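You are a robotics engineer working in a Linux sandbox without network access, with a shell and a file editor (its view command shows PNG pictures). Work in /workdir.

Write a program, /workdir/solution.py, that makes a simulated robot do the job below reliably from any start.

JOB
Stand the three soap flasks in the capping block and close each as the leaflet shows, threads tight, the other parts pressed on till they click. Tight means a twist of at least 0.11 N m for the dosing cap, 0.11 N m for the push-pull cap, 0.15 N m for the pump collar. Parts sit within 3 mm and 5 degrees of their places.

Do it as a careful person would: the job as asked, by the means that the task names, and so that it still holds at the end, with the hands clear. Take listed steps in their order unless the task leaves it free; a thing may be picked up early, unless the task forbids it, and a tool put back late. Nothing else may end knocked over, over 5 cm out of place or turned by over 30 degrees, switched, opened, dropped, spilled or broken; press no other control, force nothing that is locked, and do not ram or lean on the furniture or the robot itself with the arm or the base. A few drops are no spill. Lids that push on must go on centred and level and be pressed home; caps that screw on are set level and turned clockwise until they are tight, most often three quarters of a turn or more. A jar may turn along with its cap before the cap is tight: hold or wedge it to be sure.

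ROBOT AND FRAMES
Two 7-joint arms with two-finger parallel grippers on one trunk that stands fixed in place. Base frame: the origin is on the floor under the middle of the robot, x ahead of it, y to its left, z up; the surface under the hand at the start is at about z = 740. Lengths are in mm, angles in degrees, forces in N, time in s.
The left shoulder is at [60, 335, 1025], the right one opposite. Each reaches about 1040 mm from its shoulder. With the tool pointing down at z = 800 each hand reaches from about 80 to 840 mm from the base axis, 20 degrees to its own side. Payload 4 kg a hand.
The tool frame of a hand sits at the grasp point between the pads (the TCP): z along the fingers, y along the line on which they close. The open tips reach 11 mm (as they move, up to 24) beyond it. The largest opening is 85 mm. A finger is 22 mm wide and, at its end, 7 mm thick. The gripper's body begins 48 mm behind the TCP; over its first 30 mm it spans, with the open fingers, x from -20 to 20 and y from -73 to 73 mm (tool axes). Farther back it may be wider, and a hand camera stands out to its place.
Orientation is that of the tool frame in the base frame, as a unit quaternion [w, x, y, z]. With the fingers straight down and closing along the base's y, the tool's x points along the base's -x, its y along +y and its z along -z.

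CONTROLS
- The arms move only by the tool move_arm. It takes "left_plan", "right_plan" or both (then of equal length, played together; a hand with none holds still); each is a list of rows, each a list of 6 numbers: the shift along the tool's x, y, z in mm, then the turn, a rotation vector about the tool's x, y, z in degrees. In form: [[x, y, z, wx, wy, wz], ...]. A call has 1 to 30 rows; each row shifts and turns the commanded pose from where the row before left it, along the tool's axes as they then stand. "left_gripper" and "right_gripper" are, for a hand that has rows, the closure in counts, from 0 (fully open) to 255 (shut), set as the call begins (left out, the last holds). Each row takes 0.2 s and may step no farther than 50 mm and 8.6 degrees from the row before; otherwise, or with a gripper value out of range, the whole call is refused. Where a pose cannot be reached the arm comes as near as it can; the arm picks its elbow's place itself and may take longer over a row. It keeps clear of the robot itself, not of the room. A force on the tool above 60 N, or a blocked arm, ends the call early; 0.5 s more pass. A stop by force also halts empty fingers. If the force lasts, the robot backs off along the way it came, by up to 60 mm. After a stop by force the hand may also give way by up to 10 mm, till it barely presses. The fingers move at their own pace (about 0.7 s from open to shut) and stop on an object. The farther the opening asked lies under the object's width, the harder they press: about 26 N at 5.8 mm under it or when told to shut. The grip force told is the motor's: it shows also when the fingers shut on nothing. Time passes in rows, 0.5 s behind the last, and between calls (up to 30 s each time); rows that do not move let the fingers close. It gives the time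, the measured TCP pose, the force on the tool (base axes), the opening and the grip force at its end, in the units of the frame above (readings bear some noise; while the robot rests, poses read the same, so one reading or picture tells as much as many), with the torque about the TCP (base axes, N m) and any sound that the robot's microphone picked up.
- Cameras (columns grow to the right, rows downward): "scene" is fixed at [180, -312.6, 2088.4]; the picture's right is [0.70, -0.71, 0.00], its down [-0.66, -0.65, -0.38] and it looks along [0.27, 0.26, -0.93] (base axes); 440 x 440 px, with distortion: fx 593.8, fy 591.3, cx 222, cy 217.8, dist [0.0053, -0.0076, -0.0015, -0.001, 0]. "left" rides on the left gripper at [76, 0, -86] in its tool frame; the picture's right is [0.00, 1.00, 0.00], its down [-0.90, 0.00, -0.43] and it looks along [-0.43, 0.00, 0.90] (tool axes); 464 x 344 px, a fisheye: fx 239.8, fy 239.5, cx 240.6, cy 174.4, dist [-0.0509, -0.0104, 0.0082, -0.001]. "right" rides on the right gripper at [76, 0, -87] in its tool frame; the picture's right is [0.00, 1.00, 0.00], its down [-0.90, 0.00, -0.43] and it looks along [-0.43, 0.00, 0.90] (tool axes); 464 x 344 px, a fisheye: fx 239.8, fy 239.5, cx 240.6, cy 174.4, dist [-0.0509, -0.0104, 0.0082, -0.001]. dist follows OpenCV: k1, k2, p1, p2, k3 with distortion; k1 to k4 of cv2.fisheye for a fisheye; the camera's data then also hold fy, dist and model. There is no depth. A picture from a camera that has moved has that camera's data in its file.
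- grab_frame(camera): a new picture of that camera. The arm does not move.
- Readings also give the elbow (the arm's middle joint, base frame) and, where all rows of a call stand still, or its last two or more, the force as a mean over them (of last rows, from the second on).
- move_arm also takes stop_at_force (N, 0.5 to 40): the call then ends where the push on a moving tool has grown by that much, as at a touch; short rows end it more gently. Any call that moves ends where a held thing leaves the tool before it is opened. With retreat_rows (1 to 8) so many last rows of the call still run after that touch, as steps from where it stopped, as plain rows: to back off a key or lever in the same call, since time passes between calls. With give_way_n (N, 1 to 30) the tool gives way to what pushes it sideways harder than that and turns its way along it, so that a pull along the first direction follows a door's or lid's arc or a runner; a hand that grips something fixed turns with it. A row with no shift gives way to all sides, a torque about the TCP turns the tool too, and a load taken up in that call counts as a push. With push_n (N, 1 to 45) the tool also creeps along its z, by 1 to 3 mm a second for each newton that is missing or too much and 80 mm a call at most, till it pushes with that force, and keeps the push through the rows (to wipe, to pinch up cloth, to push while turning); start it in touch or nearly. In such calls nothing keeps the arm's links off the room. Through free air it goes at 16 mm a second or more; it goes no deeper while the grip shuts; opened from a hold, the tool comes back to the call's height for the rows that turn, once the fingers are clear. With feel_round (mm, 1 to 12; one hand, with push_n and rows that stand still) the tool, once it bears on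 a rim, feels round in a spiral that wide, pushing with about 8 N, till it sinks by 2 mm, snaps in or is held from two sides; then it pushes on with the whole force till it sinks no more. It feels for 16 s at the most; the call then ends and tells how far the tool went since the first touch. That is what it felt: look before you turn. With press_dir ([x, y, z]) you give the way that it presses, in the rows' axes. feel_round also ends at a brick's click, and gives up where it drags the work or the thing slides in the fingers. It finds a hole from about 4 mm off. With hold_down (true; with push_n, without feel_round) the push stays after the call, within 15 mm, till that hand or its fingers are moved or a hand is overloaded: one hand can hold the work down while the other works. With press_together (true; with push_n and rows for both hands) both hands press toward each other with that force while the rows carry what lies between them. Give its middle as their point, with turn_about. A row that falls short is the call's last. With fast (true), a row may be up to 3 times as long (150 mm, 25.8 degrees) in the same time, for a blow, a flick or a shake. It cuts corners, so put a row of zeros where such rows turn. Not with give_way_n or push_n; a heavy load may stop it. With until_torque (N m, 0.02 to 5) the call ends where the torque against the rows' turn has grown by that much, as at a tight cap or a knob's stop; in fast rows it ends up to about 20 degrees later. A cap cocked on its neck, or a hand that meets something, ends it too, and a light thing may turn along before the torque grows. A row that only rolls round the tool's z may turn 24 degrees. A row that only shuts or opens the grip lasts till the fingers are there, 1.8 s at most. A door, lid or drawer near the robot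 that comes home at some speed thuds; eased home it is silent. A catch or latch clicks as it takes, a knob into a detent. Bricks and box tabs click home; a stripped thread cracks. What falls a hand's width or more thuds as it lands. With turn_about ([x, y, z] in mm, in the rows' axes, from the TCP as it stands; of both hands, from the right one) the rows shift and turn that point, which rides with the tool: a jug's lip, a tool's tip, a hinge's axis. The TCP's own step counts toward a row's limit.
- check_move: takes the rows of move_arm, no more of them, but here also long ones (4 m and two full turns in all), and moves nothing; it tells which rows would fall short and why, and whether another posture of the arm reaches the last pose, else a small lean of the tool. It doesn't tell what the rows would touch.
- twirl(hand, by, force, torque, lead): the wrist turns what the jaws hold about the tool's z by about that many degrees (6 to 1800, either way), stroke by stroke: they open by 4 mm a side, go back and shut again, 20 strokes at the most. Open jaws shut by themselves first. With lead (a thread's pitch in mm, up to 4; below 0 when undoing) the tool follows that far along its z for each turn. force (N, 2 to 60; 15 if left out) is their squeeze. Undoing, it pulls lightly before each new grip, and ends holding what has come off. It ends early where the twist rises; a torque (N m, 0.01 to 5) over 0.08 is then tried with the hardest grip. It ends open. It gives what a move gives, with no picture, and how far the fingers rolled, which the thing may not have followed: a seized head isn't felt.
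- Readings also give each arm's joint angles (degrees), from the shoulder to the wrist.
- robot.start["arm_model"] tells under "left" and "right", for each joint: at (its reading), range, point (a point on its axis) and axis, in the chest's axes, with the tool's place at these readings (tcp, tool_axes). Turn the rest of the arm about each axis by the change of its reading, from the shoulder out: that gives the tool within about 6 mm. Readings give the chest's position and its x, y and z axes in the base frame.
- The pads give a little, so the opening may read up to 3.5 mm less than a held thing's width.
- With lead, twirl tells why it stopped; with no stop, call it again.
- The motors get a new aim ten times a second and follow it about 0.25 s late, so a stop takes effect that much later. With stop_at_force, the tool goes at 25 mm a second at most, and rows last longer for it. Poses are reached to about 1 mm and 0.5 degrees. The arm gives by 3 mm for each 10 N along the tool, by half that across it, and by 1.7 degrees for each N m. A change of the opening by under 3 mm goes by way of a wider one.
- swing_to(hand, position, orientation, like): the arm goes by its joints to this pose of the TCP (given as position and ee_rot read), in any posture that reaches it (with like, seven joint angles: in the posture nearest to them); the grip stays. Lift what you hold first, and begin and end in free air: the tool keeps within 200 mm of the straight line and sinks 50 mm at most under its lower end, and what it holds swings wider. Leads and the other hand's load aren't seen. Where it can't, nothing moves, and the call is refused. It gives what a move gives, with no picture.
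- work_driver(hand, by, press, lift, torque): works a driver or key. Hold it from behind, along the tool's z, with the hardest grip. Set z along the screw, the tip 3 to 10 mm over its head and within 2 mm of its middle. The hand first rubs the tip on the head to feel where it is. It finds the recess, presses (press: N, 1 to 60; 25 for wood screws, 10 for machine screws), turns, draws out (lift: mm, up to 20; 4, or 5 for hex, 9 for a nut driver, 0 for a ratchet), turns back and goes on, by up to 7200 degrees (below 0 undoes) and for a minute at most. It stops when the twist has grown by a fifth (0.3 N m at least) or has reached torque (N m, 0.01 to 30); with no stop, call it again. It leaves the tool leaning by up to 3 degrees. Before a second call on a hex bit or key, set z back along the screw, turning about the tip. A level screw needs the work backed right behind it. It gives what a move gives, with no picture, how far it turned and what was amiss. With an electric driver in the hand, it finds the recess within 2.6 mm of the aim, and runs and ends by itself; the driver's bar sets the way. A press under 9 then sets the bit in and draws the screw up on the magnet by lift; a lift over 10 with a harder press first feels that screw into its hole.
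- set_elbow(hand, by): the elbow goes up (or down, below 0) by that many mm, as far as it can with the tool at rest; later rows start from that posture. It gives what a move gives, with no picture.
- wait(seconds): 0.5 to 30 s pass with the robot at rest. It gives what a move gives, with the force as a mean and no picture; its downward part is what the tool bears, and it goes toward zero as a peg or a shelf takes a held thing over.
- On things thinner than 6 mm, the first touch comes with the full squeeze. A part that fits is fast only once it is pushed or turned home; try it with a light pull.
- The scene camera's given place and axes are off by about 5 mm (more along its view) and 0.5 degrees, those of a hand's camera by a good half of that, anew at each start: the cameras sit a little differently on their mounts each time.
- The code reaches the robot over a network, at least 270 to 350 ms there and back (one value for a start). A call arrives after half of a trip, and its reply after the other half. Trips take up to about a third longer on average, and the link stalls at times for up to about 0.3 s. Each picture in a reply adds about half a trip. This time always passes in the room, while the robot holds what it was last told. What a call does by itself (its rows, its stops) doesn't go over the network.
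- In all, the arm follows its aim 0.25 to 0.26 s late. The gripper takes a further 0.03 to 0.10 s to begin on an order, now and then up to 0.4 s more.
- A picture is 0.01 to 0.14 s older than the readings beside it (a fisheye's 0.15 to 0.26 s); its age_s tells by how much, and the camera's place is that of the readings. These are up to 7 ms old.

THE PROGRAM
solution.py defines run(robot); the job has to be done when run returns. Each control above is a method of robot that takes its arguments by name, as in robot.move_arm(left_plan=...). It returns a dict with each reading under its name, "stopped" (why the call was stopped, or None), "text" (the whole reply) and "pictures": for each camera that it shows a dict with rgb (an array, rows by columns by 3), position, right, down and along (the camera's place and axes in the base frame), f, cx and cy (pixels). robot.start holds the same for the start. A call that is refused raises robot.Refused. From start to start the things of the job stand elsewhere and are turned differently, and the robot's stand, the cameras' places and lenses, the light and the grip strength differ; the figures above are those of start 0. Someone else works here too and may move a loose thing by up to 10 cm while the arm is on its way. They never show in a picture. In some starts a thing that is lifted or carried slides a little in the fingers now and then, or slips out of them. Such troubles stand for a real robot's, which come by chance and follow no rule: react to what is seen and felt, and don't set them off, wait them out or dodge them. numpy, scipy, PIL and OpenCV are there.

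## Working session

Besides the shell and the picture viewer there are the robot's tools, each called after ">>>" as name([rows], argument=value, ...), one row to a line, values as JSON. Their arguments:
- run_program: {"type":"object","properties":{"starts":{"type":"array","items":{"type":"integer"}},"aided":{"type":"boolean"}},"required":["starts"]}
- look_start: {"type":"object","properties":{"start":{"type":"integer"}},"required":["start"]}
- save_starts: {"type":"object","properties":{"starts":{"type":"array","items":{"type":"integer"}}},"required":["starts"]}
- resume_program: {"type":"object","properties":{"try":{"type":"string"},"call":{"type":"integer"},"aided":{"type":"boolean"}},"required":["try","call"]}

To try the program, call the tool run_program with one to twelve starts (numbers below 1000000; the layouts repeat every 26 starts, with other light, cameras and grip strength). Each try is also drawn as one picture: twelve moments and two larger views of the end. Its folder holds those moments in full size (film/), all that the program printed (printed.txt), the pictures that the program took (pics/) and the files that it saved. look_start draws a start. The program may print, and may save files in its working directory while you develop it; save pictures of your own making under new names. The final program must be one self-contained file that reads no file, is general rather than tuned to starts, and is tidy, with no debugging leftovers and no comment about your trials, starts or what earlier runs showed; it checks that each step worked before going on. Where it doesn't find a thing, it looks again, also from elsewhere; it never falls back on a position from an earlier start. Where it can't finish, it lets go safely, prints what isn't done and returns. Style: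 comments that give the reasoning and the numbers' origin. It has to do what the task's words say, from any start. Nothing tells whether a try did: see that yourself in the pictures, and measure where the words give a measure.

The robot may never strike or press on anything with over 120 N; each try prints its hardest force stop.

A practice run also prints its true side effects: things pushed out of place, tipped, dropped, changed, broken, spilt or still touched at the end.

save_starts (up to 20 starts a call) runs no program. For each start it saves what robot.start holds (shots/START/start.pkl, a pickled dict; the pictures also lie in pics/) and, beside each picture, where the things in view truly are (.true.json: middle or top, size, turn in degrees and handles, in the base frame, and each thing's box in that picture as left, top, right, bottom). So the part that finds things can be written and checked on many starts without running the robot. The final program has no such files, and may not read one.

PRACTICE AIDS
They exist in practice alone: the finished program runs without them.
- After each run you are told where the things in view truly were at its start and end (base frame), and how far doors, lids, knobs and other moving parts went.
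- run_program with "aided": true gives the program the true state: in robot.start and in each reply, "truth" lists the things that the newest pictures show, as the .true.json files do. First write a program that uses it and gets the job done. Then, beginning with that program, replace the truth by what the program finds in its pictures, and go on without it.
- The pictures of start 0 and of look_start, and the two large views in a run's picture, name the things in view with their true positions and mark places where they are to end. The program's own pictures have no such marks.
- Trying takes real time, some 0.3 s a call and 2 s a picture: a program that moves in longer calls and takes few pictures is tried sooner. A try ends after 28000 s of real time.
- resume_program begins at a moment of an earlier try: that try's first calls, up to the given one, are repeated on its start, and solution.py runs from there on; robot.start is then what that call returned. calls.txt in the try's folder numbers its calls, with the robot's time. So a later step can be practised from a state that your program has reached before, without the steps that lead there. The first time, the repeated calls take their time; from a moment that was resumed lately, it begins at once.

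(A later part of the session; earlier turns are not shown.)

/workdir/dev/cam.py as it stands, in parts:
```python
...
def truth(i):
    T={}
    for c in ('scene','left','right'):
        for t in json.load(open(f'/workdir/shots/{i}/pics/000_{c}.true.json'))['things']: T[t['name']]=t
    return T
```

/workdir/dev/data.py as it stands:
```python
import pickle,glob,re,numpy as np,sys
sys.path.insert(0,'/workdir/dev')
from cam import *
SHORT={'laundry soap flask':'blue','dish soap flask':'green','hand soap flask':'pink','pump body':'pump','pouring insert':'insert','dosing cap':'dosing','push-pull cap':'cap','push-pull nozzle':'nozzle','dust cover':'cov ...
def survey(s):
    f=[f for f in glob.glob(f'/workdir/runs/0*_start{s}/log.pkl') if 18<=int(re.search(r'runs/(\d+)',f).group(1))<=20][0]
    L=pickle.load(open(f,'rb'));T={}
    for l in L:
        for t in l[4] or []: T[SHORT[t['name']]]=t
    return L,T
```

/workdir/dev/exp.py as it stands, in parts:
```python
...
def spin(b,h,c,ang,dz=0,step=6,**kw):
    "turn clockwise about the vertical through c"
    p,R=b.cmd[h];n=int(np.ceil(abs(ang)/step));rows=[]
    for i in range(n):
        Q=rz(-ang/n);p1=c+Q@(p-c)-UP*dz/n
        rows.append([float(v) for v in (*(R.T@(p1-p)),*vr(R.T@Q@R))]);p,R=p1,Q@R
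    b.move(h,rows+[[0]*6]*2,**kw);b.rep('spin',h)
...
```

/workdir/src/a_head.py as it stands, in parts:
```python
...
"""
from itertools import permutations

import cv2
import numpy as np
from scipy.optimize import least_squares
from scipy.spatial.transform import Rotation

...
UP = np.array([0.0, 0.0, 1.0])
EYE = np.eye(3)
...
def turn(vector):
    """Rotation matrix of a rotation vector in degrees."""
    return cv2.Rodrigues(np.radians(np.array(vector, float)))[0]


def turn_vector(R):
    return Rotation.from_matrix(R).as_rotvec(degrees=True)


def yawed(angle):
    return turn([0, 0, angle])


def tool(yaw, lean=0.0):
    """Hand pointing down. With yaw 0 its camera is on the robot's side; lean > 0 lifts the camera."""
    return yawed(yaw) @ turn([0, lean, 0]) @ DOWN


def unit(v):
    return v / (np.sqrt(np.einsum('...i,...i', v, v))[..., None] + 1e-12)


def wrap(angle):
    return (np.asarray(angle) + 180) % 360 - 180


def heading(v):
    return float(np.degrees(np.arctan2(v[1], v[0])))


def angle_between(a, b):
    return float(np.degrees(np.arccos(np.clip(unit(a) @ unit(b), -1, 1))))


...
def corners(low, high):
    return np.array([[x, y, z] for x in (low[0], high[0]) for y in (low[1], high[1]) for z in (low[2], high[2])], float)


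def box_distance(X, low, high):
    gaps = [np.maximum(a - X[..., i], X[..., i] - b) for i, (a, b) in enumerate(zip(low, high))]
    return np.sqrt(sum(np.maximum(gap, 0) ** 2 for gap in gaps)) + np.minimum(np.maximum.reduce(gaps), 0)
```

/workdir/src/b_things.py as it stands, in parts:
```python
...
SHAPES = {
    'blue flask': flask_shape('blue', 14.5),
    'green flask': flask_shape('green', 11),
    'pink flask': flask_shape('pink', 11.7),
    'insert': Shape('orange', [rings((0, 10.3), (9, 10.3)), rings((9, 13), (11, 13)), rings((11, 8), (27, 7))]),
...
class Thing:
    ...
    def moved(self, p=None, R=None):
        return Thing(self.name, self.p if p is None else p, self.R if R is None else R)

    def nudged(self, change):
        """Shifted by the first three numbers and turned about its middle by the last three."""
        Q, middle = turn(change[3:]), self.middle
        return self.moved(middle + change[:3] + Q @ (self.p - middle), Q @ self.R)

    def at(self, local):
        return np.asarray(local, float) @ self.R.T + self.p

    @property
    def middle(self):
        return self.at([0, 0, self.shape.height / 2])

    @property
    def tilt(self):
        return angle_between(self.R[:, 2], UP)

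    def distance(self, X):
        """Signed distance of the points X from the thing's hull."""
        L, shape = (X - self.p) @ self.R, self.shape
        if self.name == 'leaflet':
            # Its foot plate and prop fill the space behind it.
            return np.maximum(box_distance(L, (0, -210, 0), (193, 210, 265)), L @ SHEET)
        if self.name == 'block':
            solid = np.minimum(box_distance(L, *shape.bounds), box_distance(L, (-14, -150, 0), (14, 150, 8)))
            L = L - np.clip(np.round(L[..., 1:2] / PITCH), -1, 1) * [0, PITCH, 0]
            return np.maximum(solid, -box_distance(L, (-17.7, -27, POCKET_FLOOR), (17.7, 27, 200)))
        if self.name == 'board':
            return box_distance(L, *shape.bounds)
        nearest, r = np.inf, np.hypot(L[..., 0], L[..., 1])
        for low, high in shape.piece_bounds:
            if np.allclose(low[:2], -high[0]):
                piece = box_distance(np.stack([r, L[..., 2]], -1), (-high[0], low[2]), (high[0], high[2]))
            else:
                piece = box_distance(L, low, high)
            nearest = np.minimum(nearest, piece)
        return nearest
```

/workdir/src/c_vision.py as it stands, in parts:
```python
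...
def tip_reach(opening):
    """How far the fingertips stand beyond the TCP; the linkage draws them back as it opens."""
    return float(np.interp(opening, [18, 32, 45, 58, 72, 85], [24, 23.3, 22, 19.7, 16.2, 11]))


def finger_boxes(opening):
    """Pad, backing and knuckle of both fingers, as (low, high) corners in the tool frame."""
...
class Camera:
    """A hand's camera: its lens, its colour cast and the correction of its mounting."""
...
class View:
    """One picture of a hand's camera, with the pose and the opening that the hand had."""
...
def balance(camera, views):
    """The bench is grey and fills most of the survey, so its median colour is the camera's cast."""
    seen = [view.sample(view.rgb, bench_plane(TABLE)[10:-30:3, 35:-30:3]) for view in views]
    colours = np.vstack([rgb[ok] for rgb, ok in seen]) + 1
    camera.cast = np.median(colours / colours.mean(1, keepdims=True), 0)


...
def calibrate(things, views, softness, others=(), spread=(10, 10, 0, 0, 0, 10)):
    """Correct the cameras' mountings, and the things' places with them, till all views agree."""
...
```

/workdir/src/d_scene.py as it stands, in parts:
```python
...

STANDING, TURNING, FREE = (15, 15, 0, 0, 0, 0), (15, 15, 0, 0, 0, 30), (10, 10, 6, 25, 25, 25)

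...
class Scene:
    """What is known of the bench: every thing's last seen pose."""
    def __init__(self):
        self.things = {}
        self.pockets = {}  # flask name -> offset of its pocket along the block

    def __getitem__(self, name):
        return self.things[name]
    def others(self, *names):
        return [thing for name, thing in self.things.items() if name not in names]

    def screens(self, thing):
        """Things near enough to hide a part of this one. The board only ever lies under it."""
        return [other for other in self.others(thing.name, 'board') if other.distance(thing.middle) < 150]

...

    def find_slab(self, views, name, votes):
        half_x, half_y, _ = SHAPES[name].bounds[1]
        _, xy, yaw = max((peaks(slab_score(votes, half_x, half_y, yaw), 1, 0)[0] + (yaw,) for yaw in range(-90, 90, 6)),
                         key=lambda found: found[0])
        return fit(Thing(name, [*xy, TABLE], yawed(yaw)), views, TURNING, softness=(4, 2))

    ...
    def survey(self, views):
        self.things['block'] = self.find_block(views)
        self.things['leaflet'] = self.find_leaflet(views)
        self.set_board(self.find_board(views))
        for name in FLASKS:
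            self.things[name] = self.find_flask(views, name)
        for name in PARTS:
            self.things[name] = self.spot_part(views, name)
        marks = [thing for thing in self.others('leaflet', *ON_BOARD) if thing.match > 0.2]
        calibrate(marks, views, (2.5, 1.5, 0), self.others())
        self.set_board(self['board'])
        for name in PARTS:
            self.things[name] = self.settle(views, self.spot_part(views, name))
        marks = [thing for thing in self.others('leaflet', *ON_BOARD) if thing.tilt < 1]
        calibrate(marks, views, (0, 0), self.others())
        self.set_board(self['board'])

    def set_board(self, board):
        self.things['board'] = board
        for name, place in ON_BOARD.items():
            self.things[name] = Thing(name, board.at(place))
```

View /workdir/dev/a.png

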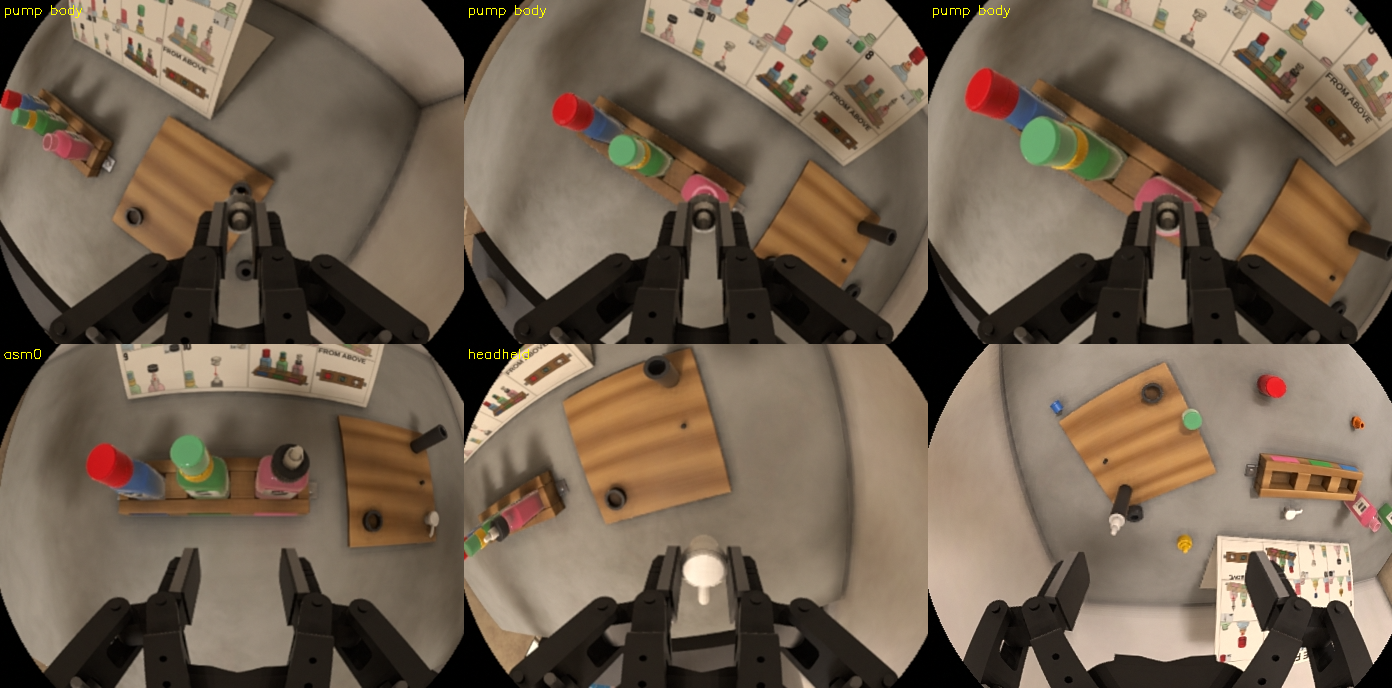

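```bash
cd /workdir && df -h . | tail -1 && cat > src/e_arm.py <<'E'

# ---------------------------------------------------------------- the arms

class Trouble(Exception):
    """A step did not go as planned."""


def surface(low, high, spacing):
    """Points spread over the faces of a box."""
    grid = np.meshgrid(*[np.linspace(a, b, int(np.ceil((b - a) / spacing)) + 1) for a, b in zip(low, high)])
    X = np.stack(grid, -1).reshape(-1, 3)
    return X[box_distance(X, low, high) > -0.01]


# Linkage, motor, connector, camera and sensor module in the tool frame, from the task and from pictures.
PALM = np.vstack([surface(low, high, 12) for low, high in (
    ((-20, -73, -85), (20, 73, -45)), ((-38, -38, -165), (38, 38, -85)), ((-55, -20, -123), (-38, 20, -85)),
    ((38, -16, -118), (98, 16, -85)), ((35, -47, -175), (80, 47, -135)))])
UPPER_ARM, FOREARM, HAND = 420.8, 314.4, 309.7  # shoulder to elbow to wrist to TCP, from the arm model
FARTHEST = 720  # shoulder to wrist; this leaves the elbow bent by 23 degrees, clear of the stretched pose
CAMERA = np.array([76.0, 0.0, -86.0])
STILL = [0.0] * 6


@lru_cache(None)
def finger_points(opening):
    return np.vstack([surface(low, high, 5.5) for low, high in finger_boxes(opening)])


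def euler(R):
    """The angles about z, y and z that make up R."""
    return np.degrees([np.arctan2(R[1, 2], R[0, 2]), np.arccos(np.clip(R[2, 2], -1, 1)), np.arctan2(R[2, 1], -R[2, 0])])


def hand_for(held, thing):
    """Pose of the hand that puts the held thing, given in the tool frame, where `thing` is."""
    R = thing.R @ held.R.T
    return thing.p - R @ held.p, R


class Posture:
    def __init__(self, q, elbow, p, R):
        self.q, self.elbow, self.p, self.R = q, elbow, p, R
        self.wrist = p - HAND * R[:, 2]

    def spheres(self, opening, held=None):
        """Centres and radii that cover the forearm, the hand and what it holds."""
        links = np.vstack([np.linspace(self.elbow, self.wrist, 7), np.linspace(self.wrist, self.p - 170 * self.R[:, 2], 4)])
        parts = [(finger_points(round(opening)), 0), (PALM, 6)]  # the palm's boxes are rough, hence their margin
        if held is not None:
            low, high = held.shape.bounds
            parts.append((held.at(surface(low * [1, 1, 0], high, 12)), 0))
        return (np.vstack([X @ self.R.T + self.p for X, _ in parts] + [links]),
                np.concatenate([np.full(len(X), radius) for X, radius in parts + [(links, 58)]]))


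class Arm:
    """One arm: its kinematics, its readings, its moves and its camera."""

    def __init__(self, robot, name):
        self.robot, self.name, self.side = robot, name, 1 if name == 'left' else -1
        model, chest = robot.start['arm_model'][name], np.array(robot.start['chest position'])
        self.zero, self.limits = np.array(model['at']), np.array(model['range'])
        self.pivots, self.axes = chest + model['point'], unit(np.array(model['axis']))
        self.tcp, self.tool_axes = chest + model['tcp'], np.array(model['tool_axes']).T
        self.shoulder = np.r_[self.pivots[0, :2], self.pivots[1, 2]]
        self.camera = None
        self.held = None  # the thing between the fingers, in the tool frame
        self.parked = False
        self.read(robot.start)
        self.aim = self.p, self.R  # the commanded pose, from which rows count

    def chain(self, q):
        """Tool pose, and a point on each joint's axis and that axis, at the joint angles q."""
        R, shift, points, axes = EYE, np.zeros(3), [], []
        for pivot, axis, angle in zip(self.pivots, self.axes, q - self.zero):
            points.append(R @ pivot + shift)
            axes.append(R @ axis)
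            R = R @ turn(axis * angle)
            shift = points[-1] - R @ pivot
        return R @ self.tcp + shift, R @ self.tool_axes, np.array(points), np.array(axes)

    def posture_at(self, q):
        p, R, points, _ = self.chain(q)
        return Posture(q, points[3], p, R)

    def posture_for(self, p, R, wall):
        """An elbow-up posture that reaches the pose with the elbow clear of the wall at y = wall, or None."""
        line = p - HAND * R[:, 2] - self.shoulder
        span = np.linalg.norm(line)
        if not 280 < span < FARTHEST:
            return None
        line /= span
        bend = np.degrees(np.arccos((span ** 2 - UPPER_ARM ** 2 - FOREARM ** 2) / (2 * UPPER_ARM * FOREARM)))
        rise = np.arccos((span ** 2 + UPPER_ARM ** 2 - FOREARM ** 2) / (2 * span * UPPER_ARM))
        up = unit(UP - line[2] * line)
        for swivel in (10, 25, -5, 40, -20):
            out = turn(line * -self.side * swivel) @ up
            upper, hinge = np.cos(rise) * line + np.sin(rise) * out, np.cross(out, line)
            elbow, frame = self.shoulder + UPPER_ARM * upper, np.array([np.cross(hinge, upper), hinge, upper]).T
            q = np.r_[euler(frame), bend, euler((frame @ turn([0, bend, 0])).T @ R * [-1, -1, 1])]
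            q *= [-self.side, 1, self.side, 1, self.side, 1, self.side]
            # Shoulder and wrist stay well off their straight poses, where the joints next to them would spin.
            if (elbow[1] > wall + 90 and q[1] > 6 and q[5] > 15 and abs(q[2]) < 100 and abs(q[4]) < 120
                    and np.all(q > self.limits[:, 0] + 6) and np.all(q < self.limits[:, 1] - 6)):
                return Posture(q, elbow, p, R)
        return None

    def exact(self, posture):
        """The joint angles corrected for the small offsets between the links, which posture_for leaves out."""
        q = posture.q
        for _ in range(3):
            p, R, points, axes = self.chain(q)
            J = np.vstack([np.cross(axes, p - points).T, HAND * axes.T])
            error = np.r_[posture.p - p, HAND * np.radians(turn_vector(posture.R @ R.T))]
            q = q + np.degrees(J.T @ np.linalg.solve(J @ J.T + 4 * np.eye(6), error))
        return q

    def read(self, reply):
        self.p, self.q, self.force, self.torque = (
            np.array(reply[f'{self.name}_{key}'], float) for key in ('position', 'joint angles', 'contact_force', 'wrist_torque'))
        self.R = Rotation.from_quat(np.roll(reply[f'{self.name}_ee_rot'], -1)).as_matrix()
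        self.opening = reply[f'{self.name}_gripper_width']
        self.stopped, self.heard = reply['stopped'], str(reply.get('heard', ''))

    def call(self, control, **arguments):
        try:
            self.read(getattr(self.robot, control)(**arguments))
        except self.robot.Refused as refusal:
            raise Trouble(f'the robot refused a move ({refusal})')
        self.parked = False
        if self.stopped:
            self.aim = self.p, self.R
        # The thinnest thing is gripped at 14 mm, so fingers that are nearly shut are empty.
        if self.held is not None and (self.opening < 6 or 'left the tool' in str(self.stopped)):
            name, self.held = self.held.name, None
            raise Trouble(f'the {name} slipped out of the fingers')

    def swing(self, posture):
        """Go by the joints; this ends more exactly than rows do."""
        self.aim = posture.p, posture.R
        try:
            self.call('swing_to', hand=self.name, position=posture.p.tolist(), like=self.exact(posture).tolist(),
                      orientation=np.roll(Rotation.from_matrix(posture.R).as_quat(), 1).tolist())
        except Trouble:
            self.aim = self.p, self.R
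            raise
        if self.stopped:
            raise Trouble(f'the arm was stopped ({self.stopped})')

    def follow(self, poses, **options):
        """Go through the poses, one row each. Tells whether a guard ended the move early."""
        heard = ''
        for first in range(0, len(poses), 30):
            rows = []
            for p, R in poses[first:first + 30]:
                rows.append(np.r_[(p - self.aim[0]) @ self.aim[1], turn_vector(self.aim[1].T @ R)].tolist())
                self.aim = p, R
            self.call('move_arm', **{f'{self.name}_plan': rows}, **options)
            heard = self.heard = heard + self.heard
            if self.stopped:
                return True
        return False

    def slide(self, *points, step=20.0, **options):
        """Go straight from point to point without turning."""
        poses = [self.aim]
        for p in points:
            count = int(np.linalg.norm(p - poses[-1][0]) / step) + 1
            poses += [(x, self.aim[1]) for x in np.linspace(poses[-1][0], p, count + 1)[1:]]
        return self.follow(poses[1:], **options)

    def rise(self, height):
        self.slide(self.aim[0] + UP * height)

    def set_opening(self, opening):
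        counts = np.interp(opening, [0, 18, 31.9, 58.4, 85], [255, 200, 160, 80, 0])  # measured on the gripper
        self.call('move_arm', **{f'{self.name}_plan': [STILL], f'{self.name}_gripper': int(round(counts))})

    def release(self, opening):
        self.held = None
        self.set_opening(opening)

    def load(self):
        """The held thing in the base frame."""
        return self.held.moved(self.p + self.R @ self.held.p, self.R @ self.held.R)

    def look(self):
        picture = self.robot.grab_frame(camera=self.name)['pictures'][self.name]
        self.camera = self.camera or Camera(picture)
        return View(self.camera, picture, self.p, self.R, self.opening)
E
cat > src/f_plan.py <<'E'

# ---------------------------------------------------------------- planning

# Width between the pads, and the band of heights over the thing's base that has this width.
GRIPS = {'insert': (15.5, 11, 27), 'dosing cap': (36, 0, 38), 'push-pull cap': (30.5, 0, 17), 'nozzle': (18, 0, 17),
         'dust cover': (28, 0, 27), 'pump': (14, 87, 102), 'collar': (32.5, 0, 17), 'pump head': (26, 12, 24),
         **{name: (34, 56, 85) for name in FLASKS}}  # a flask gripped lower would meet the palm with its neck
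LEANS = (0, 12, 24, 36, 46, 56, 72, 90, 108, 130)  # between the fingers and the thing's axis
STEEPEST = np.cos(np.radians(58))  # a hand that leans farther meets the bench with its connector
SAFE = 20  # clearance wanted on the way through the air


def spins(name):
    """The turns about its axis that leave a thing looking the same."""
    return (0, 180) if name in FLASKS else (0,) if name == 'pump head' else range(0, 360, 15)


def sides(name):
    """The sides from which it can be gripped, as (turn about its axis, width)."""
    if name in FLASKS:
        return (0, 34), (90, 52)
    if name == 'pump head':  # the spout has to pass between the fingers
        return [(angle + end, 26) for angle in (0, -30, 30) for end in (0, 180)]
    return [(0, GRIPS[name][0])]


def grasp(name, side, width, lean, rests):
    """The thing in the tool frame, gripped so that the pads cover as much of its band as they can.

    rests: pairs of a pose of the thing and the height that the fingers have to stay over there.
    """
    _, low, high = GRIPS[name]
    R, reach = tool(side, lean), UP * tip_reach(width)
    out, height = (axis.ravel() for axis in np.mgrid[-26:26.1, low - 10:high + 12])
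    tips = np.outer(out, yawed(side)[:, 0]) + np.outer(height, UP)
    fingers = (np.vstack([corners(*box) for box in finger_boxes(width)]) - reach) @ R.T
    allowed = np.ones(len(tips), bool)
    for thing, floor in rests:
        allowed &= thing.at(tips)[:, 2] + (fingers @ thing.R[2]).min() >= floor
    if low > 0:  # a flange lies under the band
        allowed &= height + (corners((-11, 0, -14), (11, 0, 0)) @ R[2]).min() >= low + 1.5
    band = (np.outer(np.arange(low + 0.5, high), UP) - tips[:, None]) @ R
    covered = (np.abs(band[..., 0]) < 10) & (band[..., 2] < 0) & (band[..., 2] > -36)
    length = covered.sum(1)
    off_middle = np.abs(np.sum(band[..., 0] * covered, 1)) / np.maximum(length, 1)
    score = np.where(allowed, np.minimum(length, 26) - 0.3 * off_middle + 0.02 * height, 0)
    best = np.argmax(score)
    if score[best] < 3:
        return None, 0
    return Thing(name, reach - tips[best] @ R, R.T), length[best]


def headroom(held, thing):
    """How far the hand has to rise from its grasp till the fingertips are 25 mm over the thing."""
    p, R = hand_for(held, thing)
    return thing.at(thing.shape.points)[:, 2].max() + 25 - (p[2] + 23 * R[2, 2] - 11 * abs(R[2, 0]))


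class Choice:
    """A posture for gripping a thing, with the opening that there is room for and the posture above it."""

    def __init__(self, cost, thing, posture, above, opening):
        self.cost, self.thing, self.posture, self.above, self.opening = cost, thing, posture, above, opening


class Plan:
    def __init__(self, cost, arm, held, width, pick, place):
        self.cost, self.arm, self.held, self.width, self.pick, self.place = cost, arm, held, width, pick, place


class Planner:
    def __init__(self, scene, arms):
        self.scene, self.arms = scene, arms

    def posture(self, arm, p, R):
        # Each arm leaves the far side of the bench to the other, which is parked there.
        return arm.posture_for(p, R, self.scene.wall) if arm.side * (p[1] - 50) > -250 else None

    def room(self, posture, opening, skip=(), held=None):
        return self.scene.gap(*posture.spheres(opening, held), skip)

    def strain(self, arm, posture, roll):
        """Cost of a posture: a stretched arm, a twisted forearm, and the way that the last joint has to roll."""
        stretch = np.linalg.norm(posture.wrist - arm.shoulder) - 660
        return 0.08 * max(stretch, 0) + 0.02 * abs(posture.q[4]) + 0.015 * abs(posture.q[6] - roll)

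    def choose(self, arm, held, width, options, roll, lift):
        """The best way to have the hand on the thing in one of its poses, given as (cost, thing)."""
        reachable = []
        for cost, thing in options:
            p, R = hand_for(held, thing)
            if R[2, 2] > -STEEPEST or abs(R[2, 1]) > 0.28:  # one finger may be lower than the other by 16 degrees
                continue
            posture = self.posture(arm, p, R)
            above = posture and self.posture(arm, p + UP * max(headroom(held, thing), lift), R)
            if above and abs(above.q[6] - posture.q[6]) < 90:
                reachable.append((cost + self.strain(arm, above, roll) + 15 * abs(R[2, 1]), thing, posture, above))
        best = None
        for cost, thing, posture, above in sorted(reachable, key=lambda option: option[0]):
            if best and cost >= best.cost:
                break
            for gap, extra in ((7, 0), (3, 4)):  # gap between each pad and the thing
                room = self.room(posture, width + 2 * gap, [thing.name])
                total = cost + extra + 2 * max(8 - room, 0)
                if room > 1 and (not best or total < best.cost):
                    best = Choice(total, thing, posture, above, width + 2 * gap)
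        return best

    def transfer(self, thing, goals, lift=0):
        """The best grasp that takes the thing to one of the goals, given as (cost, thing), or None."""
        name, best = thing.name, None
        level = 0 if thing.tilt < 3 or len(spins(name)) < 3 else heading(thing.R[2])  # makes the closing line level
        starts = [(0, thing.moved(R=thing.R @ yawed(level + spin))) for spin in spins(name)]
        lowest = thing.at(thing.shape.points)[:, 2].min() if thing.tilt > 3 else thing.p[2]
        for lean, sign, (side, width), higher in product(LEANS, (1, -1), sides(name), (0, 7)):
            slant = max(lean, abs(thing.tilt - lean)) if goals[0][1].tilt < 3 else abs(lean - 90)
            cost = 0.2 * slant + 2 * (sign < 0) + higher + 0.05 * abs(wrap(2 * side))
            if (best and cost >= best.cost) or (lean == 0 and sign < 0):
                continue
            # The start and the goal in which the hand points down most steeply set the depth of the grasp.
            along = tool(side, sign * lean)[:, 2]
            start, goal = (min(options, key=lambda option: option[1].R[2] @ along)[1] for options in (starts, goals))
            if max(start.R[2] @ along, goal.R[2] @ along) > -STEEPEST:
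                continue
            margin = 3.5 if thing.tilt < 3 else 2
            base = goal.p[2] if goal.tilt < 3 else TABLE
            held, length = grasp(name, side, width, sign * lean, [(start, lowest + margin + higher), (goal, base + margin)])
            if held is None:
                continue
            cost += 0.5 * max(12 - length, 0)
            for arm in self.arms:
                pick = self.choose(arm, held, width, starts, arm.q[6], LIFTS.get(name, 0))
                place = pick and self.choose(arm, held, width, goals, pick.posture.q[6], lift)
                if place:
                    total = cost + pick.cost + place.cost + 2 * arm.parked
                    if not best or total < best.cost:
                        best = Plan(total, arm, held, width, pick, place)
        return best

    def arcs(self, arm, held, width, cap):
        """Turns of the hand about the cap's axis, 8 degrees apart and clockwise, each with the number that may follow."""
        things = [cap.moved(R=yawed(-8 * i) @ cap.R) for i in range(45)]
        postures = [self.posture(arm, *hand_for(held, thing)) for thing in things]
        postures = [posture if posture and self.room(posture, width + 12, self.scene.stack(cap)) > 4 else None
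                    for posture in postures]
        counts = []
        for first in range(45):
            run = list(takewhile(bool, postures[first:] + postures[:first]))
            steps = [abs(b.q[6] - a.q[6]) < 40 for a, b in zip(run, run[1:])]  # the last joint cannot pass its end
            counts.append(len(list(takewhile(bool, steps))))
        return postures, counts

    def strokes(self, cap):
        """The arm, the grasp and the first posture for the longest strokes on a cap, and their rows."""
        width, options = GRIPS[cap.name][0], []
        for lean, arm in product((0, 12, 24, 36), self.arms):
            held, _ = grasp(cap.name, 0, width, lean, [(cap, cap.p[2] + 3.5)])
            postures, counts = self.arcs(arm, held, width, cap)
            first = int(np.argmax(counts))
            rows = min(counts[first], 24)
            if rows >= 3:
                first = (first + (counts[first] - rows) // 2) % 45
                options.append((100 / rows + 0.15 * lean + 2 * arm.parked, arm, held, postures[first], rows))
        if not options:
            raise Trouble(f'there is no room to turn the {cap.name}')
        return min(options, key=lambda option: option[0])[1:]

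    def free_spots(self, thing, count=3):
        """Places on the bench within easy reach of both arms, with room for the fingers all round."""
        grid = np.array([[x, y, TABLE + 8] for x in range(400, 561, 20) for y in range(-200, 301, 25)], float)
        room = np.min([other.distance(grid) for other in self.scene.others(thing.name)], 0)
        need = 45 + thing.shape.height / 2
        cost = np.maximum(need - room, 0) + 0.03 * np.linalg.norm(grid - thing.p, axis=1) + 0.04 * np.abs(grid[:, 0] - 470)
        spots = []
        for _ in range(count):
            best = np.argmin(cost)
            spots.append((0.3 * cost[best], np.r_[grid[best, :2], TABLE]))
            cost[np.linalg.norm(grid - grid[best], axis=1) < 70] = np.inf
        return spots

    def stand_goals(self, thing):
        # A pump head is best stood with its spout to the robot, as it is to end.
        return [(cost + 0.05 * abs(yaw - 180) * (thing.name == 'pump head'), thing.moved(p, yawed(yaw)))
                for cost, p in self.free_spots(thing) for yaw in range(0, 360, 20)]

    def lie_goals(self, thing):
        """Lying with its top to the robot, from where a hand that leans back can stand it up."""
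        shape, rolls = thing.shape, (90, 270) if thing.name in FLASKS else (0, 180)
        poses = [(cost + 0.1 * abs(yaw - 180), p, yawed(yaw) @ turn([0, 90, 0]) @ yawed(roll))
                 for cost, p in self.free_spots(thing) for yaw in range(140, 221, 20) for roll in rolls]
        return [(cost, thing.moved(p + UP * shape.girth - R[:, 2] * shape.height / 2, R)) for cost, p, R in poses]

    def viewpoint(self, target, direction, distance):
        """An arm and a posture that see the target from about this direction, above the fingers in the picture."""
        options = []
        for arm, yaw, lean in product(self.arms, range(0, 360, 15), (-40, -25, -10, 5, 25, 45)):
            R = tool(yaw, lean)
            sight = R @ unit(np.array([-0.2, 0, 1]))
            posture = self.posture(arm, target - distance * sight - R @ CAMERA, R)
            if posture:
                cost = 0.4 * angle_between(-sight, direction) + self.strain(arm, posture, arm.q[6]) + 6 * arm.parked
                options.append((cost, arm, posture, sight))
        for _, arm, posture, sight in sorted(options, key=lambda option: option[0]):
            line = target - np.outer(np.arange(35, distance, 8), sight)
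            if self.room(posture, 85) > SAFE and all(thing.distance(line).min() > 0 for thing in self.scene.others()
                                                     if thing.distance(target) > 10):
                return arm, posture
        raise Trouble('there is no place to look from')

    def swing_room(self, arm, start, end):
        """By how much a swing between two sets of joint angles keeps the clearance that it should."""
        count = int(np.max(np.abs(end - start) * [3, 3, 2, 2, 1.5, 1.5, 0.7]) / 6) + 2  # steps of about 20 mm
        postures = [arm.posture_at(q) for q in np.linspace(start, end, count)]
        skip = [arm.held.name] if arm.held else []
        rooms = [self.room(posture, arm.opening, skip, arm.held) for posture in postures]
        if arm.held and arm.held.name in FLASKS:  # an open flask must not tip on the way
            tilts = [angle_between(posture.R @ arm.held.R[:, 2], UP) for posture in postures]
            if max(tilts) > max(tilts[0], tilts[-1]) + 15:
                return -5
        # Close to its ends a swing cannot have more room than they have.
        steps = np.arange(count)
        return np.min(rooms - np.minimum(SAFE, np.minimum(rooms[0] + 2 * steps, rooms[-1] + 2 * steps[::-1]) - 2))

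    def raised(self, arm, p, R, height):
        """The pose lifted to that height, and drawn towards the shoulder as far as the arm needs."""
        inward = unit((arm.shoulder - p) * [1, 1, 0])
        postures = (self.posture(arm, np.r_[p[:2], height] + back * inward, R) for back in (0, 25, 50, 100, 150))
        return next(filter(None, postures), None) if height > p[2] + 10 else None

    def route(self, arm, goal):
        """Postures that lead to the goal clear of everything: as low as may be, so that nothing can fall far."""
        known = {}

        def room(start, end):
            if (start, end) not in known:
                known[start, end] = self.swing_room(arm, arm.exact(start) if start else arm.q, arm.exact(end))
            return known[start, end]

        def routes():
            yield [goal]
            for height in range(860, 1150, 40):
                up, over = self.raised(arm, arm.p, arm.R, height), self.raised(arm, goal.p, goal.R, height)
                yield from ([*vias, goal] for vias in ([up], [over], [up, over]) if all(vias))
            for height, ends in product((960, 1040, 1120), (False, True)):
                up, over = self.raised(arm, arm.p, arm.R, height), self.raised(arm, goal.p, goal.R, height)
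                near = self.posture(arm, np.array([450, (arm.p[1] + goal.p[1]) / 2, height]), goal.R if ends else arm.R)
                yield [*filter(None, (up, near, over)), goal]

        best = -12, None  # a route with less than half of the wanted clearance will not do
        for route in routes():
            least = 0
            for start, end in zip([None] + route, route):
                least = min(least, room(start, end))
                if least <= best[0]:
                    break
            if least >= 0:
                return route
            best = max(best, (least, route), key=lambda option: option[0])
        if best[1] is None:
            raise Trouble('there is no clear way for the arm')
        return best[1]
E
python - <<'E'
import re
p='/workdir/src/a_head.py';s=open(p).read()
s=s.replace("from itertools import permutations\n","from functools import lru_cache\nfrom itertools import permutations, product, takewhile\n").replace("from scipy.optimize import least_squares\n","")
open(p,'w').write(s)
E
```

```text
/dev/vda        252G  1.9G   80G   3% /
```

```bash
cd /workdir && sed -i 's/out = turn(line \* -self.side \* swivel) @ up/out = turn(line * self.side * swivel) @ up/' src/e_arm.py && python - <<'E'
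p='/workdir/src/d_scene.py';s=open(p).read()
s=s.replace('''        self.pockets = {}  # flask name -> offset of its pocket along the block
''','''        self.pockets = {}  # flask name -> offset of its pocket along the block
        self.mounted = []  # names of the things that are in their final places
''')
s=s.replace('''    def find_slab(self''','''    @property
    def wall(self):
        return self['block'].p[1] - SIDE_WALL

    def stack(self, thing):
        """Names of the thing and of all that is mounted on the same axis."""
        return [thing.name] + [name for name in self.mounted if np.linalg.norm((self[name].p - thing.p)[:2]) < 20]

    def gap(self, X, radius, skip=()):
        """The least distance between these spheres and the room or the things, but for those to skip."""
        # Heights are known well and fingers have to come close to the bench, so those gaps count fourfold.
        gaps = [4 * np.min(X[:, 2] - radius - TABLE), np.min(X[:, 1] - radius) - self.wall - 8,
                self['block'].p[0] + BACK_WALL - 8 - np.max(X[:, 0] + radius)]
        for thing in self.others(*skip):
            near = np.abs(X - thing.middle).max(1) < thing.shape.radius + thing.shape.height / 2 + radius + 40
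            if near.any():
                gap = np.min(thing.distance(X[near]) - radius[near])
                gaps.append(4 * gap if thing.name == 'board' else gap - 10 * (thing.name == 'leaflet'))
        return min(gaps)

    def track(self, name, views):
        """The thing as these views show it near its last place, or None if it is not there."""
        was = self[name]
        now = fit(was, views, TURNING, self.screens(was), (3, 1.5, 0))
        if now.match < 0.2:
            return None
        self.things[name] = now
        return now

    def find_slab(self''')
s=s.replace('''STANDING, TURNING''','''SIDE_WALL, BACK_WALL = 600, 480  # from the block, which is bolted to the bench, to the walls on its right and behind it
STANDING, TURNING''',1)
s=s.replace('''        calibrate(marks, views, (0, 0), self.others())
        self.set_board(self['board'])
''','''        calibrate(marks, views, (0, 0), self.others())
        self.set_board(self['board'])
        self.things['pump'] = Thing('pump', self['tube'].p + 3 * UP)
''')
open(p,'w').write(s)
p='/workdir/src/f_plan.py';s=open(p).read()
s=s.replace("SAFE = 20 ","LIFTS = {'pump': 100}  # its dip tube has to leave the holder\nSAFE = 20 ")
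open(p,'w').write(s)
E
cat > src/g_job.py <<'E'

# ---------------------------------------------------------------- the job

# The leaflet's steps after the flasks, in its order. For each part: its flask, and the height of its base
# over the flask's base where it stops if it misses, where it rests when set on, and where it ends.
SEATS = {'insert': ('blue flask', 120, 113, 111), 'dosing cap': ('blue flask', 120, 112, 106),
         'push-pull cap': ('green flask', 120, 111, 105), 'nozzle': ('green flask', 141, 138, 128),
         'dust cover': ('green flask', 146, 126, 123), 'pump': ('pink flask', 120, 35, 35),
         'collar': ('pink flask', 122, 113, 107), 'pump head': ('pink flask', 151, 148, 139)}
PUSH = {'insert': 9, 'nozzle': 15, 'dust cover': 10, 'pump head': 15}  # 5 N more than they take to click
TIGHT = {'dosing cap': 0.11, 'push-pull cap': 0.11, 'collar': 0.15}  # from the task
LEAD = 4.0  # pitch of the threads
PROBES = [np.zeros(3)] + [yawed(a) @ [r, 0, 0] for r, first in ((1.6, 0), (3.0, 45)) for a in range(first, 360, 90)]
# Poses as (TCP, yaw, lean) from which the cameras see the whole bench from all sides, above the leaflet's top.
SURVEY = {'left': [((560, 250, 1050), 0, -15), ((640, 200, 1060), 90, 0), ((620, 280, 1070), 180, 0), ((630, 290, 1060), 270, 0)],
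          'right': [((570, -290, 1050), 0, -12), ((660, -230, 1060), 270, 0), ((620, -130, 1070), 180, 0), ((630, -130, 1060), 90, 0)]}
PARK = {'left': (400, 480, 1070), 'right': (400, -350, 1070)}


class Job:
    def __init__(self, robot):
        self.arms = [Arm(robot, 'left'), Arm(robot, 'right')]
        self.scene = Scene()
        self.planner = Planner(self.scene, self.arms)

    # ---- moving

    def reach(self, arm, p, R):
        posture = self.planner.posture(arm, p, R)
        if posture is None:
            raise Trouble('a place is out of reach')
        return posture

    def park_posture(self, arm):
        postures = (arm.posture_for(np.array(PARK[arm.name], float), tool(yaw), -500) for yaw in range(0, 360, 15))
        return min(filter(None, postures), key=lambda posture: abs(posture.q[6] - arm.q[6]))

    def park(self, arm):
        if not arm.parked:
            for via in self.planner.route(arm, self.park_posture(arm)):
                arm.swing(via)
            arm.parked = True

    def travel(self, arm, posture):
        self.park(self.arms[arm is self.arms[0]])
        for via in self.planner.route(arm, posture):
            arm.swing(via)

    # ---- looking

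    def overview(self):
        """Pictures of the whole bench by both hands. The walls are not known yet, so the nearest one is assumed."""
        views = []
        for arm in self.arms:
            if arm.p[2] < 1040:
                arm.rise(1050 - arm.p[2])
        for arm in self.arms:
            postures = [arm.posture_for(np.array(p, float), tool(yaw, lean), -500) for p, yaw, lean in SURVEY[arm.name]]
            arm.set_opening(85)
            own = []
            for posture in sorted(filter(None, postures), key=lambda posture: -posture.q[6] * np.sign(arm.q[6])):
                arm.swing(posture)
                own.append(arm.look())
            arm.swing(self.park_posture(arm))
            arm.parked = True
            balance(arm.camera, own)
            views += own
        return views

    def survey(self):
        self.scene.survey(self.overview())

    def close_ups(self, target, directions, distance):
        views = []
        for direction in directions:
            arm, posture = self.planner.viewpoint(target, direction, distance)
            arm.set_opening(85)
            self.travel(arm, posture)
            views.append(arm.look())
        return views

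    def search(self, name):
        raise Trouble(f'the {name} is lost')

    # ---- picking and placing

    def pick(self, plan):
        """Grip the thing and lift it. Tells False if a last look finds it elsewhere, so that a new plan is needed."""
        arm, pick, name = plan.arm, plan.pick, plan.held.name
        arm.set_opening(pick.opening)
        self.travel(arm, pick.above)
        was = self.scene[name]
        now = self.scene.track(name, [arm.look()])
        if now is None:
            self.search(name)
            return False
        if np.linalg.norm(now.middle - was.middle) > 5 or np.linalg.norm(turn_vector(now.R @ was.R.T)) > 10:
            return False
        thing = now.moved(R=now.R @ was.R.T @ pick.thing.R)
        p, R = hand_for(plan.held, thing)
        clear = headroom(plan.held, thing)
        arm.swing(self.reach(arm, p + UP * (clear - 15), R))
        if arm.slide(p, step=4, stop_at_force=5):
            arm.rise(clear)
            raise Trouble(f'the fingers met something on the way down to the {name}')
        self.grip(arm, plan.held, plan.width)
        arm.rise(max(clear, LIFTS.get(name, 0)))
        return True

    def grip(self, arm, held, width):
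        off = (arm.aim[0] - arm.p) @ arm.R * [1, 0, 1]  # the pads centre it between them, but not along them
        arm.set_opening(0)
        if abs(arm.opening - width) > 3.5:  # the pads give by that much at most, says the task
            reading = arm.opening
            arm.release(max(width, reading) + 8)
            arm.rise(60)
            raise Trouble(f'the fingers closed to {reading:.0f} mm, which is not the {held.name}')
        arm.held = held.moved(held.p + off)

    def let_go(self, arm, opening):
        held, thing = arm.held, arm.load()
        self.scene.things[thing.name] = thing
        arm.release(opening)
        arm.rise(headroom(held, thing))

    def set_down(self, arm, place):
        """Put the held thing on the bench, by touch."""
        p, R = hand_for(arm.held, place.thing)
        self.travel(arm, self.reach(arm, p + UP * 30, R))
        arm.slide(p - UP * 12, step=2, stop_at_force=4)
        self.let_go(arm, place.opening)
        self.scene.things[place.thing.name] = place.thing

    def seat(self, name):
        """The pose in which the thing is to end."""
        block = self.scene['block']
        if name in FLASKS:
            return Thing(name, block.at([0, self.scene.pockets[name], POCKET_FLOOR]), block.R @ yawed(90))
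        flask, _, _, home = SEATS[name]
        return Thing(name, self.scene[flask].p + UP * home, block.R @ yawed(180))

    def entry(self, name):
        """How far over its seat the thing has to be to clear all that is under it."""
        seat = self.seat(name)
        under = [self.scene[other] for other in self.scene.stack(seat)[1:]] + [self.scene['block']]
        return max(thing.p[2] + thing.shape.height for thing in under) - seat.p[2]

    def fetch(self, name):
        """Get the thing into a hand, in a grasp that suits its seat; it is set down and gripped anew as needed."""
        for _ in range(8):
            thing, seat = self.scene[name], self.seat(name)
            plan = None
            if thing.tilt < 4 or name == 'pump':
                plan = self.planner.transfer(thing, [(0, seat.moved(R=seat.R @ yawed(spin))) for spin in spins(name)],
                                             self.entry(name) + 25)
            if plan:
                if self.pick(plan):
                    return plan
                continue
            plan = (name != 'pump' and self.planner.transfer(thing, self.planner.stand_goals(thing), 30)
                    or self.planner.transfer(thing, self.planner.lie_goals(thing), 30))
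            if not plan:
                raise Trouble(f'there is no room to grip the {name}')
            if self.pick(plan):
                self.set_down(plan.arm, plan.place)
        raise Trouble(f'the {name} could not be gripped as it has to be')

    def set_on(self, plan):
        """Lower the held thing on to its seat by touch, trying a little to each side where it meets a rim."""
        arm, name = plan.arm, plan.held.name
        seat, entry = plan.place.thing, self.entry(name)
        miss, rest = (entry, 0) if name in FLASKS else np.subtract(SEATS[name][1:3], SEATS[name][3])
        p, R = hand_for(arm.held, seat)
        self.travel(arm, self.reach(arm, p + UP * (entry + 25), R))
        self.check_load(arm)
        for probe in PROBES:
            arm.swing(self.reach(arm, p + probe + UP * (entry + 4), R))
            if name in PUSH:
                arm.slide(p + probe - UP * 16, step=1.2, stop_at_force=PUSH[name])
                if 'snap' in arm.heard:
                    return
            else:
                arm.slide(p + probe + UP * (rest - 8), step=2, stop_at_force=4)
                if arm.load().p[2] - seat.p[2] < (miss + rest) / 2:
                    return
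            arm.slide(np.r_[arm.aim[0][:2], p[2] + entry + 4])
        raise Trouble(f'the {name} would not go on')

    def check_load(self, arm):
        arm.look()

    # ---- screwing

    def twist(self, arm, angle, step, still=0, **options):
        """Turn the held thing clockwise about its axis, following a thread down; returns the angle turned."""
        axis, (p, R), before = arm.load().p, arm.aim, arm.R
        angles = np.linspace(0, angle, int(np.ceil(abs(angle) / step)) + 1)[1:]
        poses = [(axis + yawed(-a) @ (p - axis) - UP * LEAD * a / 360, yawed(-a) @ R) for a in angles]
        arm.follow(poses + poses[-1:] * still, **options)
        return angle / 2 + float(wrap(heading(before[:, 1]) - heading(arm.R[:, 1]) - angle / 2))

    def resistance(self, arm):
        """The torque that the held thing puts up against a clockwise turn about its axis."""
        return arm.torque[2] + np.cross(arm.p - arm.load().p, arm.force)[2] / 1000

    def tighten(self, arm, name):
        """Turn on in small steps with the torque read at rest. Tells whether it rose well over the limit."""
        torques = [0, 0]
        for _ in range(10):
            self.twist(arm, 2, 1, still=2)
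            torques.append(self.resistance(arm))
            if torques[-1] > 2 * TIGHT[name] or min(torques[-3:]) > 1.25 * TIGHT[name]:
                return True
        return False

    def screw(self, arm, name):
        """Screw the cap down, which the arm holds on its thread, stroke by stroke."""
        width, turned = GRIPS[name][0], 0.0
        rest = self.seat(name).p[2] + SEATS[name][2] - SEATS[name][3]
        cap = arm.load()
        rows = min(self.planner.arcs(arm, arm.held, width, cap)[1][0] - 3, 24)
        while turned < 1000:
            if rows > 0:
                turned += self.twist(arm, 8 * rows, 8, until_torque=0.15)
                if arm.stopped and self.tighten(arm, name):
                    # The flask has turned along to the walls of its pocket; this brings it back to the middle.
                    self.twist(arm, -5.5, 2, still=1)
                    return arm
            cap = Thing(name, np.r_[arm.load().p[:2], max(rest - LEAD * turned / 360, self.seat(name).p[2])])
            self.scene.things[name] = cap
            last = arm
            last.release(width + 12)
            arm, held, first, rows = self.planner.strokes(cap)
            if arm is last and abs(arm.R[2, 2] - first.R[2, 2]) < 0.01:
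                back = (heading(first.R[:, 1]) - heading(arm.R[:, 1]) + 20) % 360 - 20
                (p, R), angles = arm.aim, np.linspace(0, back, int(abs(back) / 8) + 2)[1:]
                arm.follow([(cap.p + yawed(a) @ (p - cap.p), yawed(a) @ R) for a in angles])
                arm.swing(first)
            else:
                last.rise(60)
                arm.set_opening(width + 12)
                self.travel(arm, self.reach(arm, first.p + UP * 55, first.R))
                arm.slide(first.p, step=4, stop_at_force=5)
            self.grip(arm, held, width)
        raise Trouble(f'the {name} does not get tight')

    # ---- the steps

    def mount(self, name):
        plan = self.fetch(name)
        arm = plan.arm
        self.set_on(plan)
        if name in TIGHT:
            arm = self.screw(arm, name)
        self.let_go(arm, plan.place.opening)
        thing = self.scene[name]
        self.scene.things[name] = thing.moved(np.r_[thing.p[:2], self.seat(name).p[2]])
        self.scene.mounted.append(name)
        arm.look()

    def recover(self, name):
        for arm in self.arms:
            if arm.held:
                raise Trouble('held')

    def do(self):
        self.survey()
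        for name in FLASKS + tuple(SEATS):
            for attempt in range(6):
                try:
                    self.mount(name)
                    break
                except Trouble as trouble:
                    print(f'{name}: {trouble}; trying again')
                    self.recover(name)
            else:
                raise Trouble(f'the {name} could not be put in place')
        for arm in self.arms:
            self.park(arm)


def run(robot):
    job = Job(robot)
    try:
        job.do()
    except Trouble as trouble:
        print('Not finished:', trouble)
E
python - <<'E'
p='/workdir/src/f_plan.py';s=open(p).read()
s=s.replace('''            rows = min(counts[first], 24)
            if rows >= 3:
                first = (first + (counts[first] - rows) // 2) % 45''','''            rows = min(counts[first] - 3, 24)  # three rows are kept back for the last tightening
            if rows >= 3:
                first = (first + (counts[first] - 3 - rows) // 2) % 45''')
open(p,'w').write(s)
E
cat > dev/mock.py <<'E'
"kinematic mock: runs the job on the fitted scenes, no pictures"
import os;os.environ['OMP_NUM_THREADS']=os.environ['OPENBLAS_NUM_THREADS']='1'
import sys,glob,pickle,time
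exec(''.join(open(f).read() for f in sorted(glob.glob('/workdir/src/?_*.py'))))
sys.path.insert(0,'/workdir/dev')
import data
np.set_printoptions(precision=1,suppress=True,linewidth=170)
NAME={'blue':'blue flask','green':'green flask','pink':'pink flask','pump':'pump','insert':'insert','dosing':'dosing cap','cap':'push-pull cap','nozzle':'nozzle','cover':'dust cover','collar':'collar','head':'pump head','board':'board','leaflet':'leaflet'}
SC=pickle.load(open('/workdir/dev/scenes.pkl','rb'))
if not os.path.exists('/workdir/dev/truth.pkl'): pickle.dump({s:{NAME[k]:t for k,t in data.survey(s)[1].items()} for s in range(26)},open('/workdir/dev/truth.pkl','wb'))
TR=pickle.load(open('/workdir/dev/truth.pkl','rb'))
def true_thing(n,t):
    c=np.array(t['centre'],float);R=yawed(t['yaw'])
    if n=='pump head': R=yawed(t['yaw']-90); c=c-R@[9.5,0,0]
    if n=='board': return Thing(n,[c[0],c[1],740],yawed(t['yaw']+90))
    if n=='leaflet': R=yawed(t['yaw']+90); return Thing(n,np.r_[c[:2],740]-R@[96,0,0],R)
    return Thing(n,np.r_[c[:2],t['foot_top_z'][0]],R)
class Robot:
    class Refused(Exception): pass
    def __init__(s,n): s.start=pickle.load(open(f'/workdir/shots/{n}/start.pkl','rb'))
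def mock(n,flip=False):
    job=Job(Robot(n));S=job.scene;out=[];st={'t':0,'min':99}
    def fill(views):
        for k,(p,R) in SC[n][0].items(): S.things[k]=Thing(k,p,R)
        S.pockets=SC[n][1]
        for k,t in TR[n].items():
            if t['tilt']<3: S.things[k]=true_thing(k,t)
            elif flip and k in CUPS and t['tilt']>60: S.things[k]=S[k].nudged(np.r_[0,0,0,0,0,180.])
    fill(0);S.survey=fill;S.track=lambda name,views:S[name]
    for arm in job.arms:
        def swing(po,arm=arm):
            q=arm.exact(po);r=job.planner.swing_room(arm,arm.q,q);st['t']+=1.2+np.abs(q-arm.q).max()/18
            if r<-3: out.append(f'[tight {arm.name[0]} {r:.0f} t{st["t"]:.0f}]')
            arm.q,arm.p,arm.R,arm.aim,arm.parked,arm.stopped=q,po.p,po.R,(po.p,po.R),False,None
        def follow(poses,arm=arm,**o):
            st['t']+=1+.2*len(poses);arm.aim=arm.p,arm.R=poses[-1];arm.parked=False;arm.stopped=None
            if 'stop_at_force' in o and arm.held and arm.held.name in PUSH: arm.aim=arm.p,arm.R=arm.p+UP*16,arm.R
            elif 'stop_at_force' in o and arm.held: arm.aim=arm.p,arm.R=arm.p+UP*8,arm.R
            po=arm.posture_for(arm.p,arm.R,-900)
            if po is None: out.append(f'[noik {arm.name[0]} {arm.p}]')
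            else: arm.q=arm.exact(po)
            arm.heard='snap'
            if 'until_torque' in o:
                st['turn']=st.get('turn',0)+8*len(poses);out.append(f'{arm.name[0]}{len(poses)}')
                if st['turn']>540: st['turn']=0;arm.stopped='x'
            arm.torque=np.array([0,0,.5])
            return False
        def so(w,arm=arm): st['t']+=1.3;arm.opening=w
        arm.swing,arm.follow,arm.set_opening,arm.look=swing,follow,so,lambda:None
    def grip(arm,held,width): arm.held=held;arm.opening=width
    job.grip=grip;globals()['balance']=lambda *a:0
    pk=job.pick
    def pick(plan):
        l=lambda R:round(angle_between(R[:,2],-UP))
        out.append(f"{plan.held.name.split()[0][:4]}{'-'+plan.held.name[-3:] if plan.held.name=='pump head' else ''}:{plan.arm.name[0].upper()}{l(plan.pick.posture.R)}/{l(plan.place.posture.R)}"+(f'c{plan.cost:.0f}' if plan.cost>22 else '')+('' if plan.place.thing.p[2]>745 and plan.place.thing.tilt<3 else '*'));return pk(plan)
    job.pick=pick;job.recover=lambda n:(_ for _ in ()).throw(Trouble('stop'))
    t0=time.time()
    try: job.do()
    except Trouble as e: out.append(f'FAIL {e}')
    return f'{n}: '+' '.join(out)+f' | t{st["t"]:.0f} cpu{time.time()-t0:.0f}'
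if __name__=='__main__':
    from multiprocessing import Pool
    ss=[int(a) for a in sys.argv[1:]] or range(26)
    for r in Pool(2).imap(mock,ss): print(r,flush=True)
E
cd dev && time python mock.py 0 2
```

```text
dosing cap: a place is out of reach; trying again
0: blue:L0/0 gree:L0/0 pink:L0/0 inse:L0/0 dosi:R24/24 l24 l24 l24 push:L0/0 l10 l24 l24 l24 nozz:L0/0 dust:L0/0 pump:R12/12 coll:R0/0 r20 r24 r24 pump-ead:R12/12 | t532 cpu41
2: blue:L12/12 gree:L0/0 pink:L0/0 inse:R12/12 dosi:R46/46 r6 FAIL stop | t212 cpu18
real	0m42.254s
user	0m58.645s
sys	0m0.675s
```

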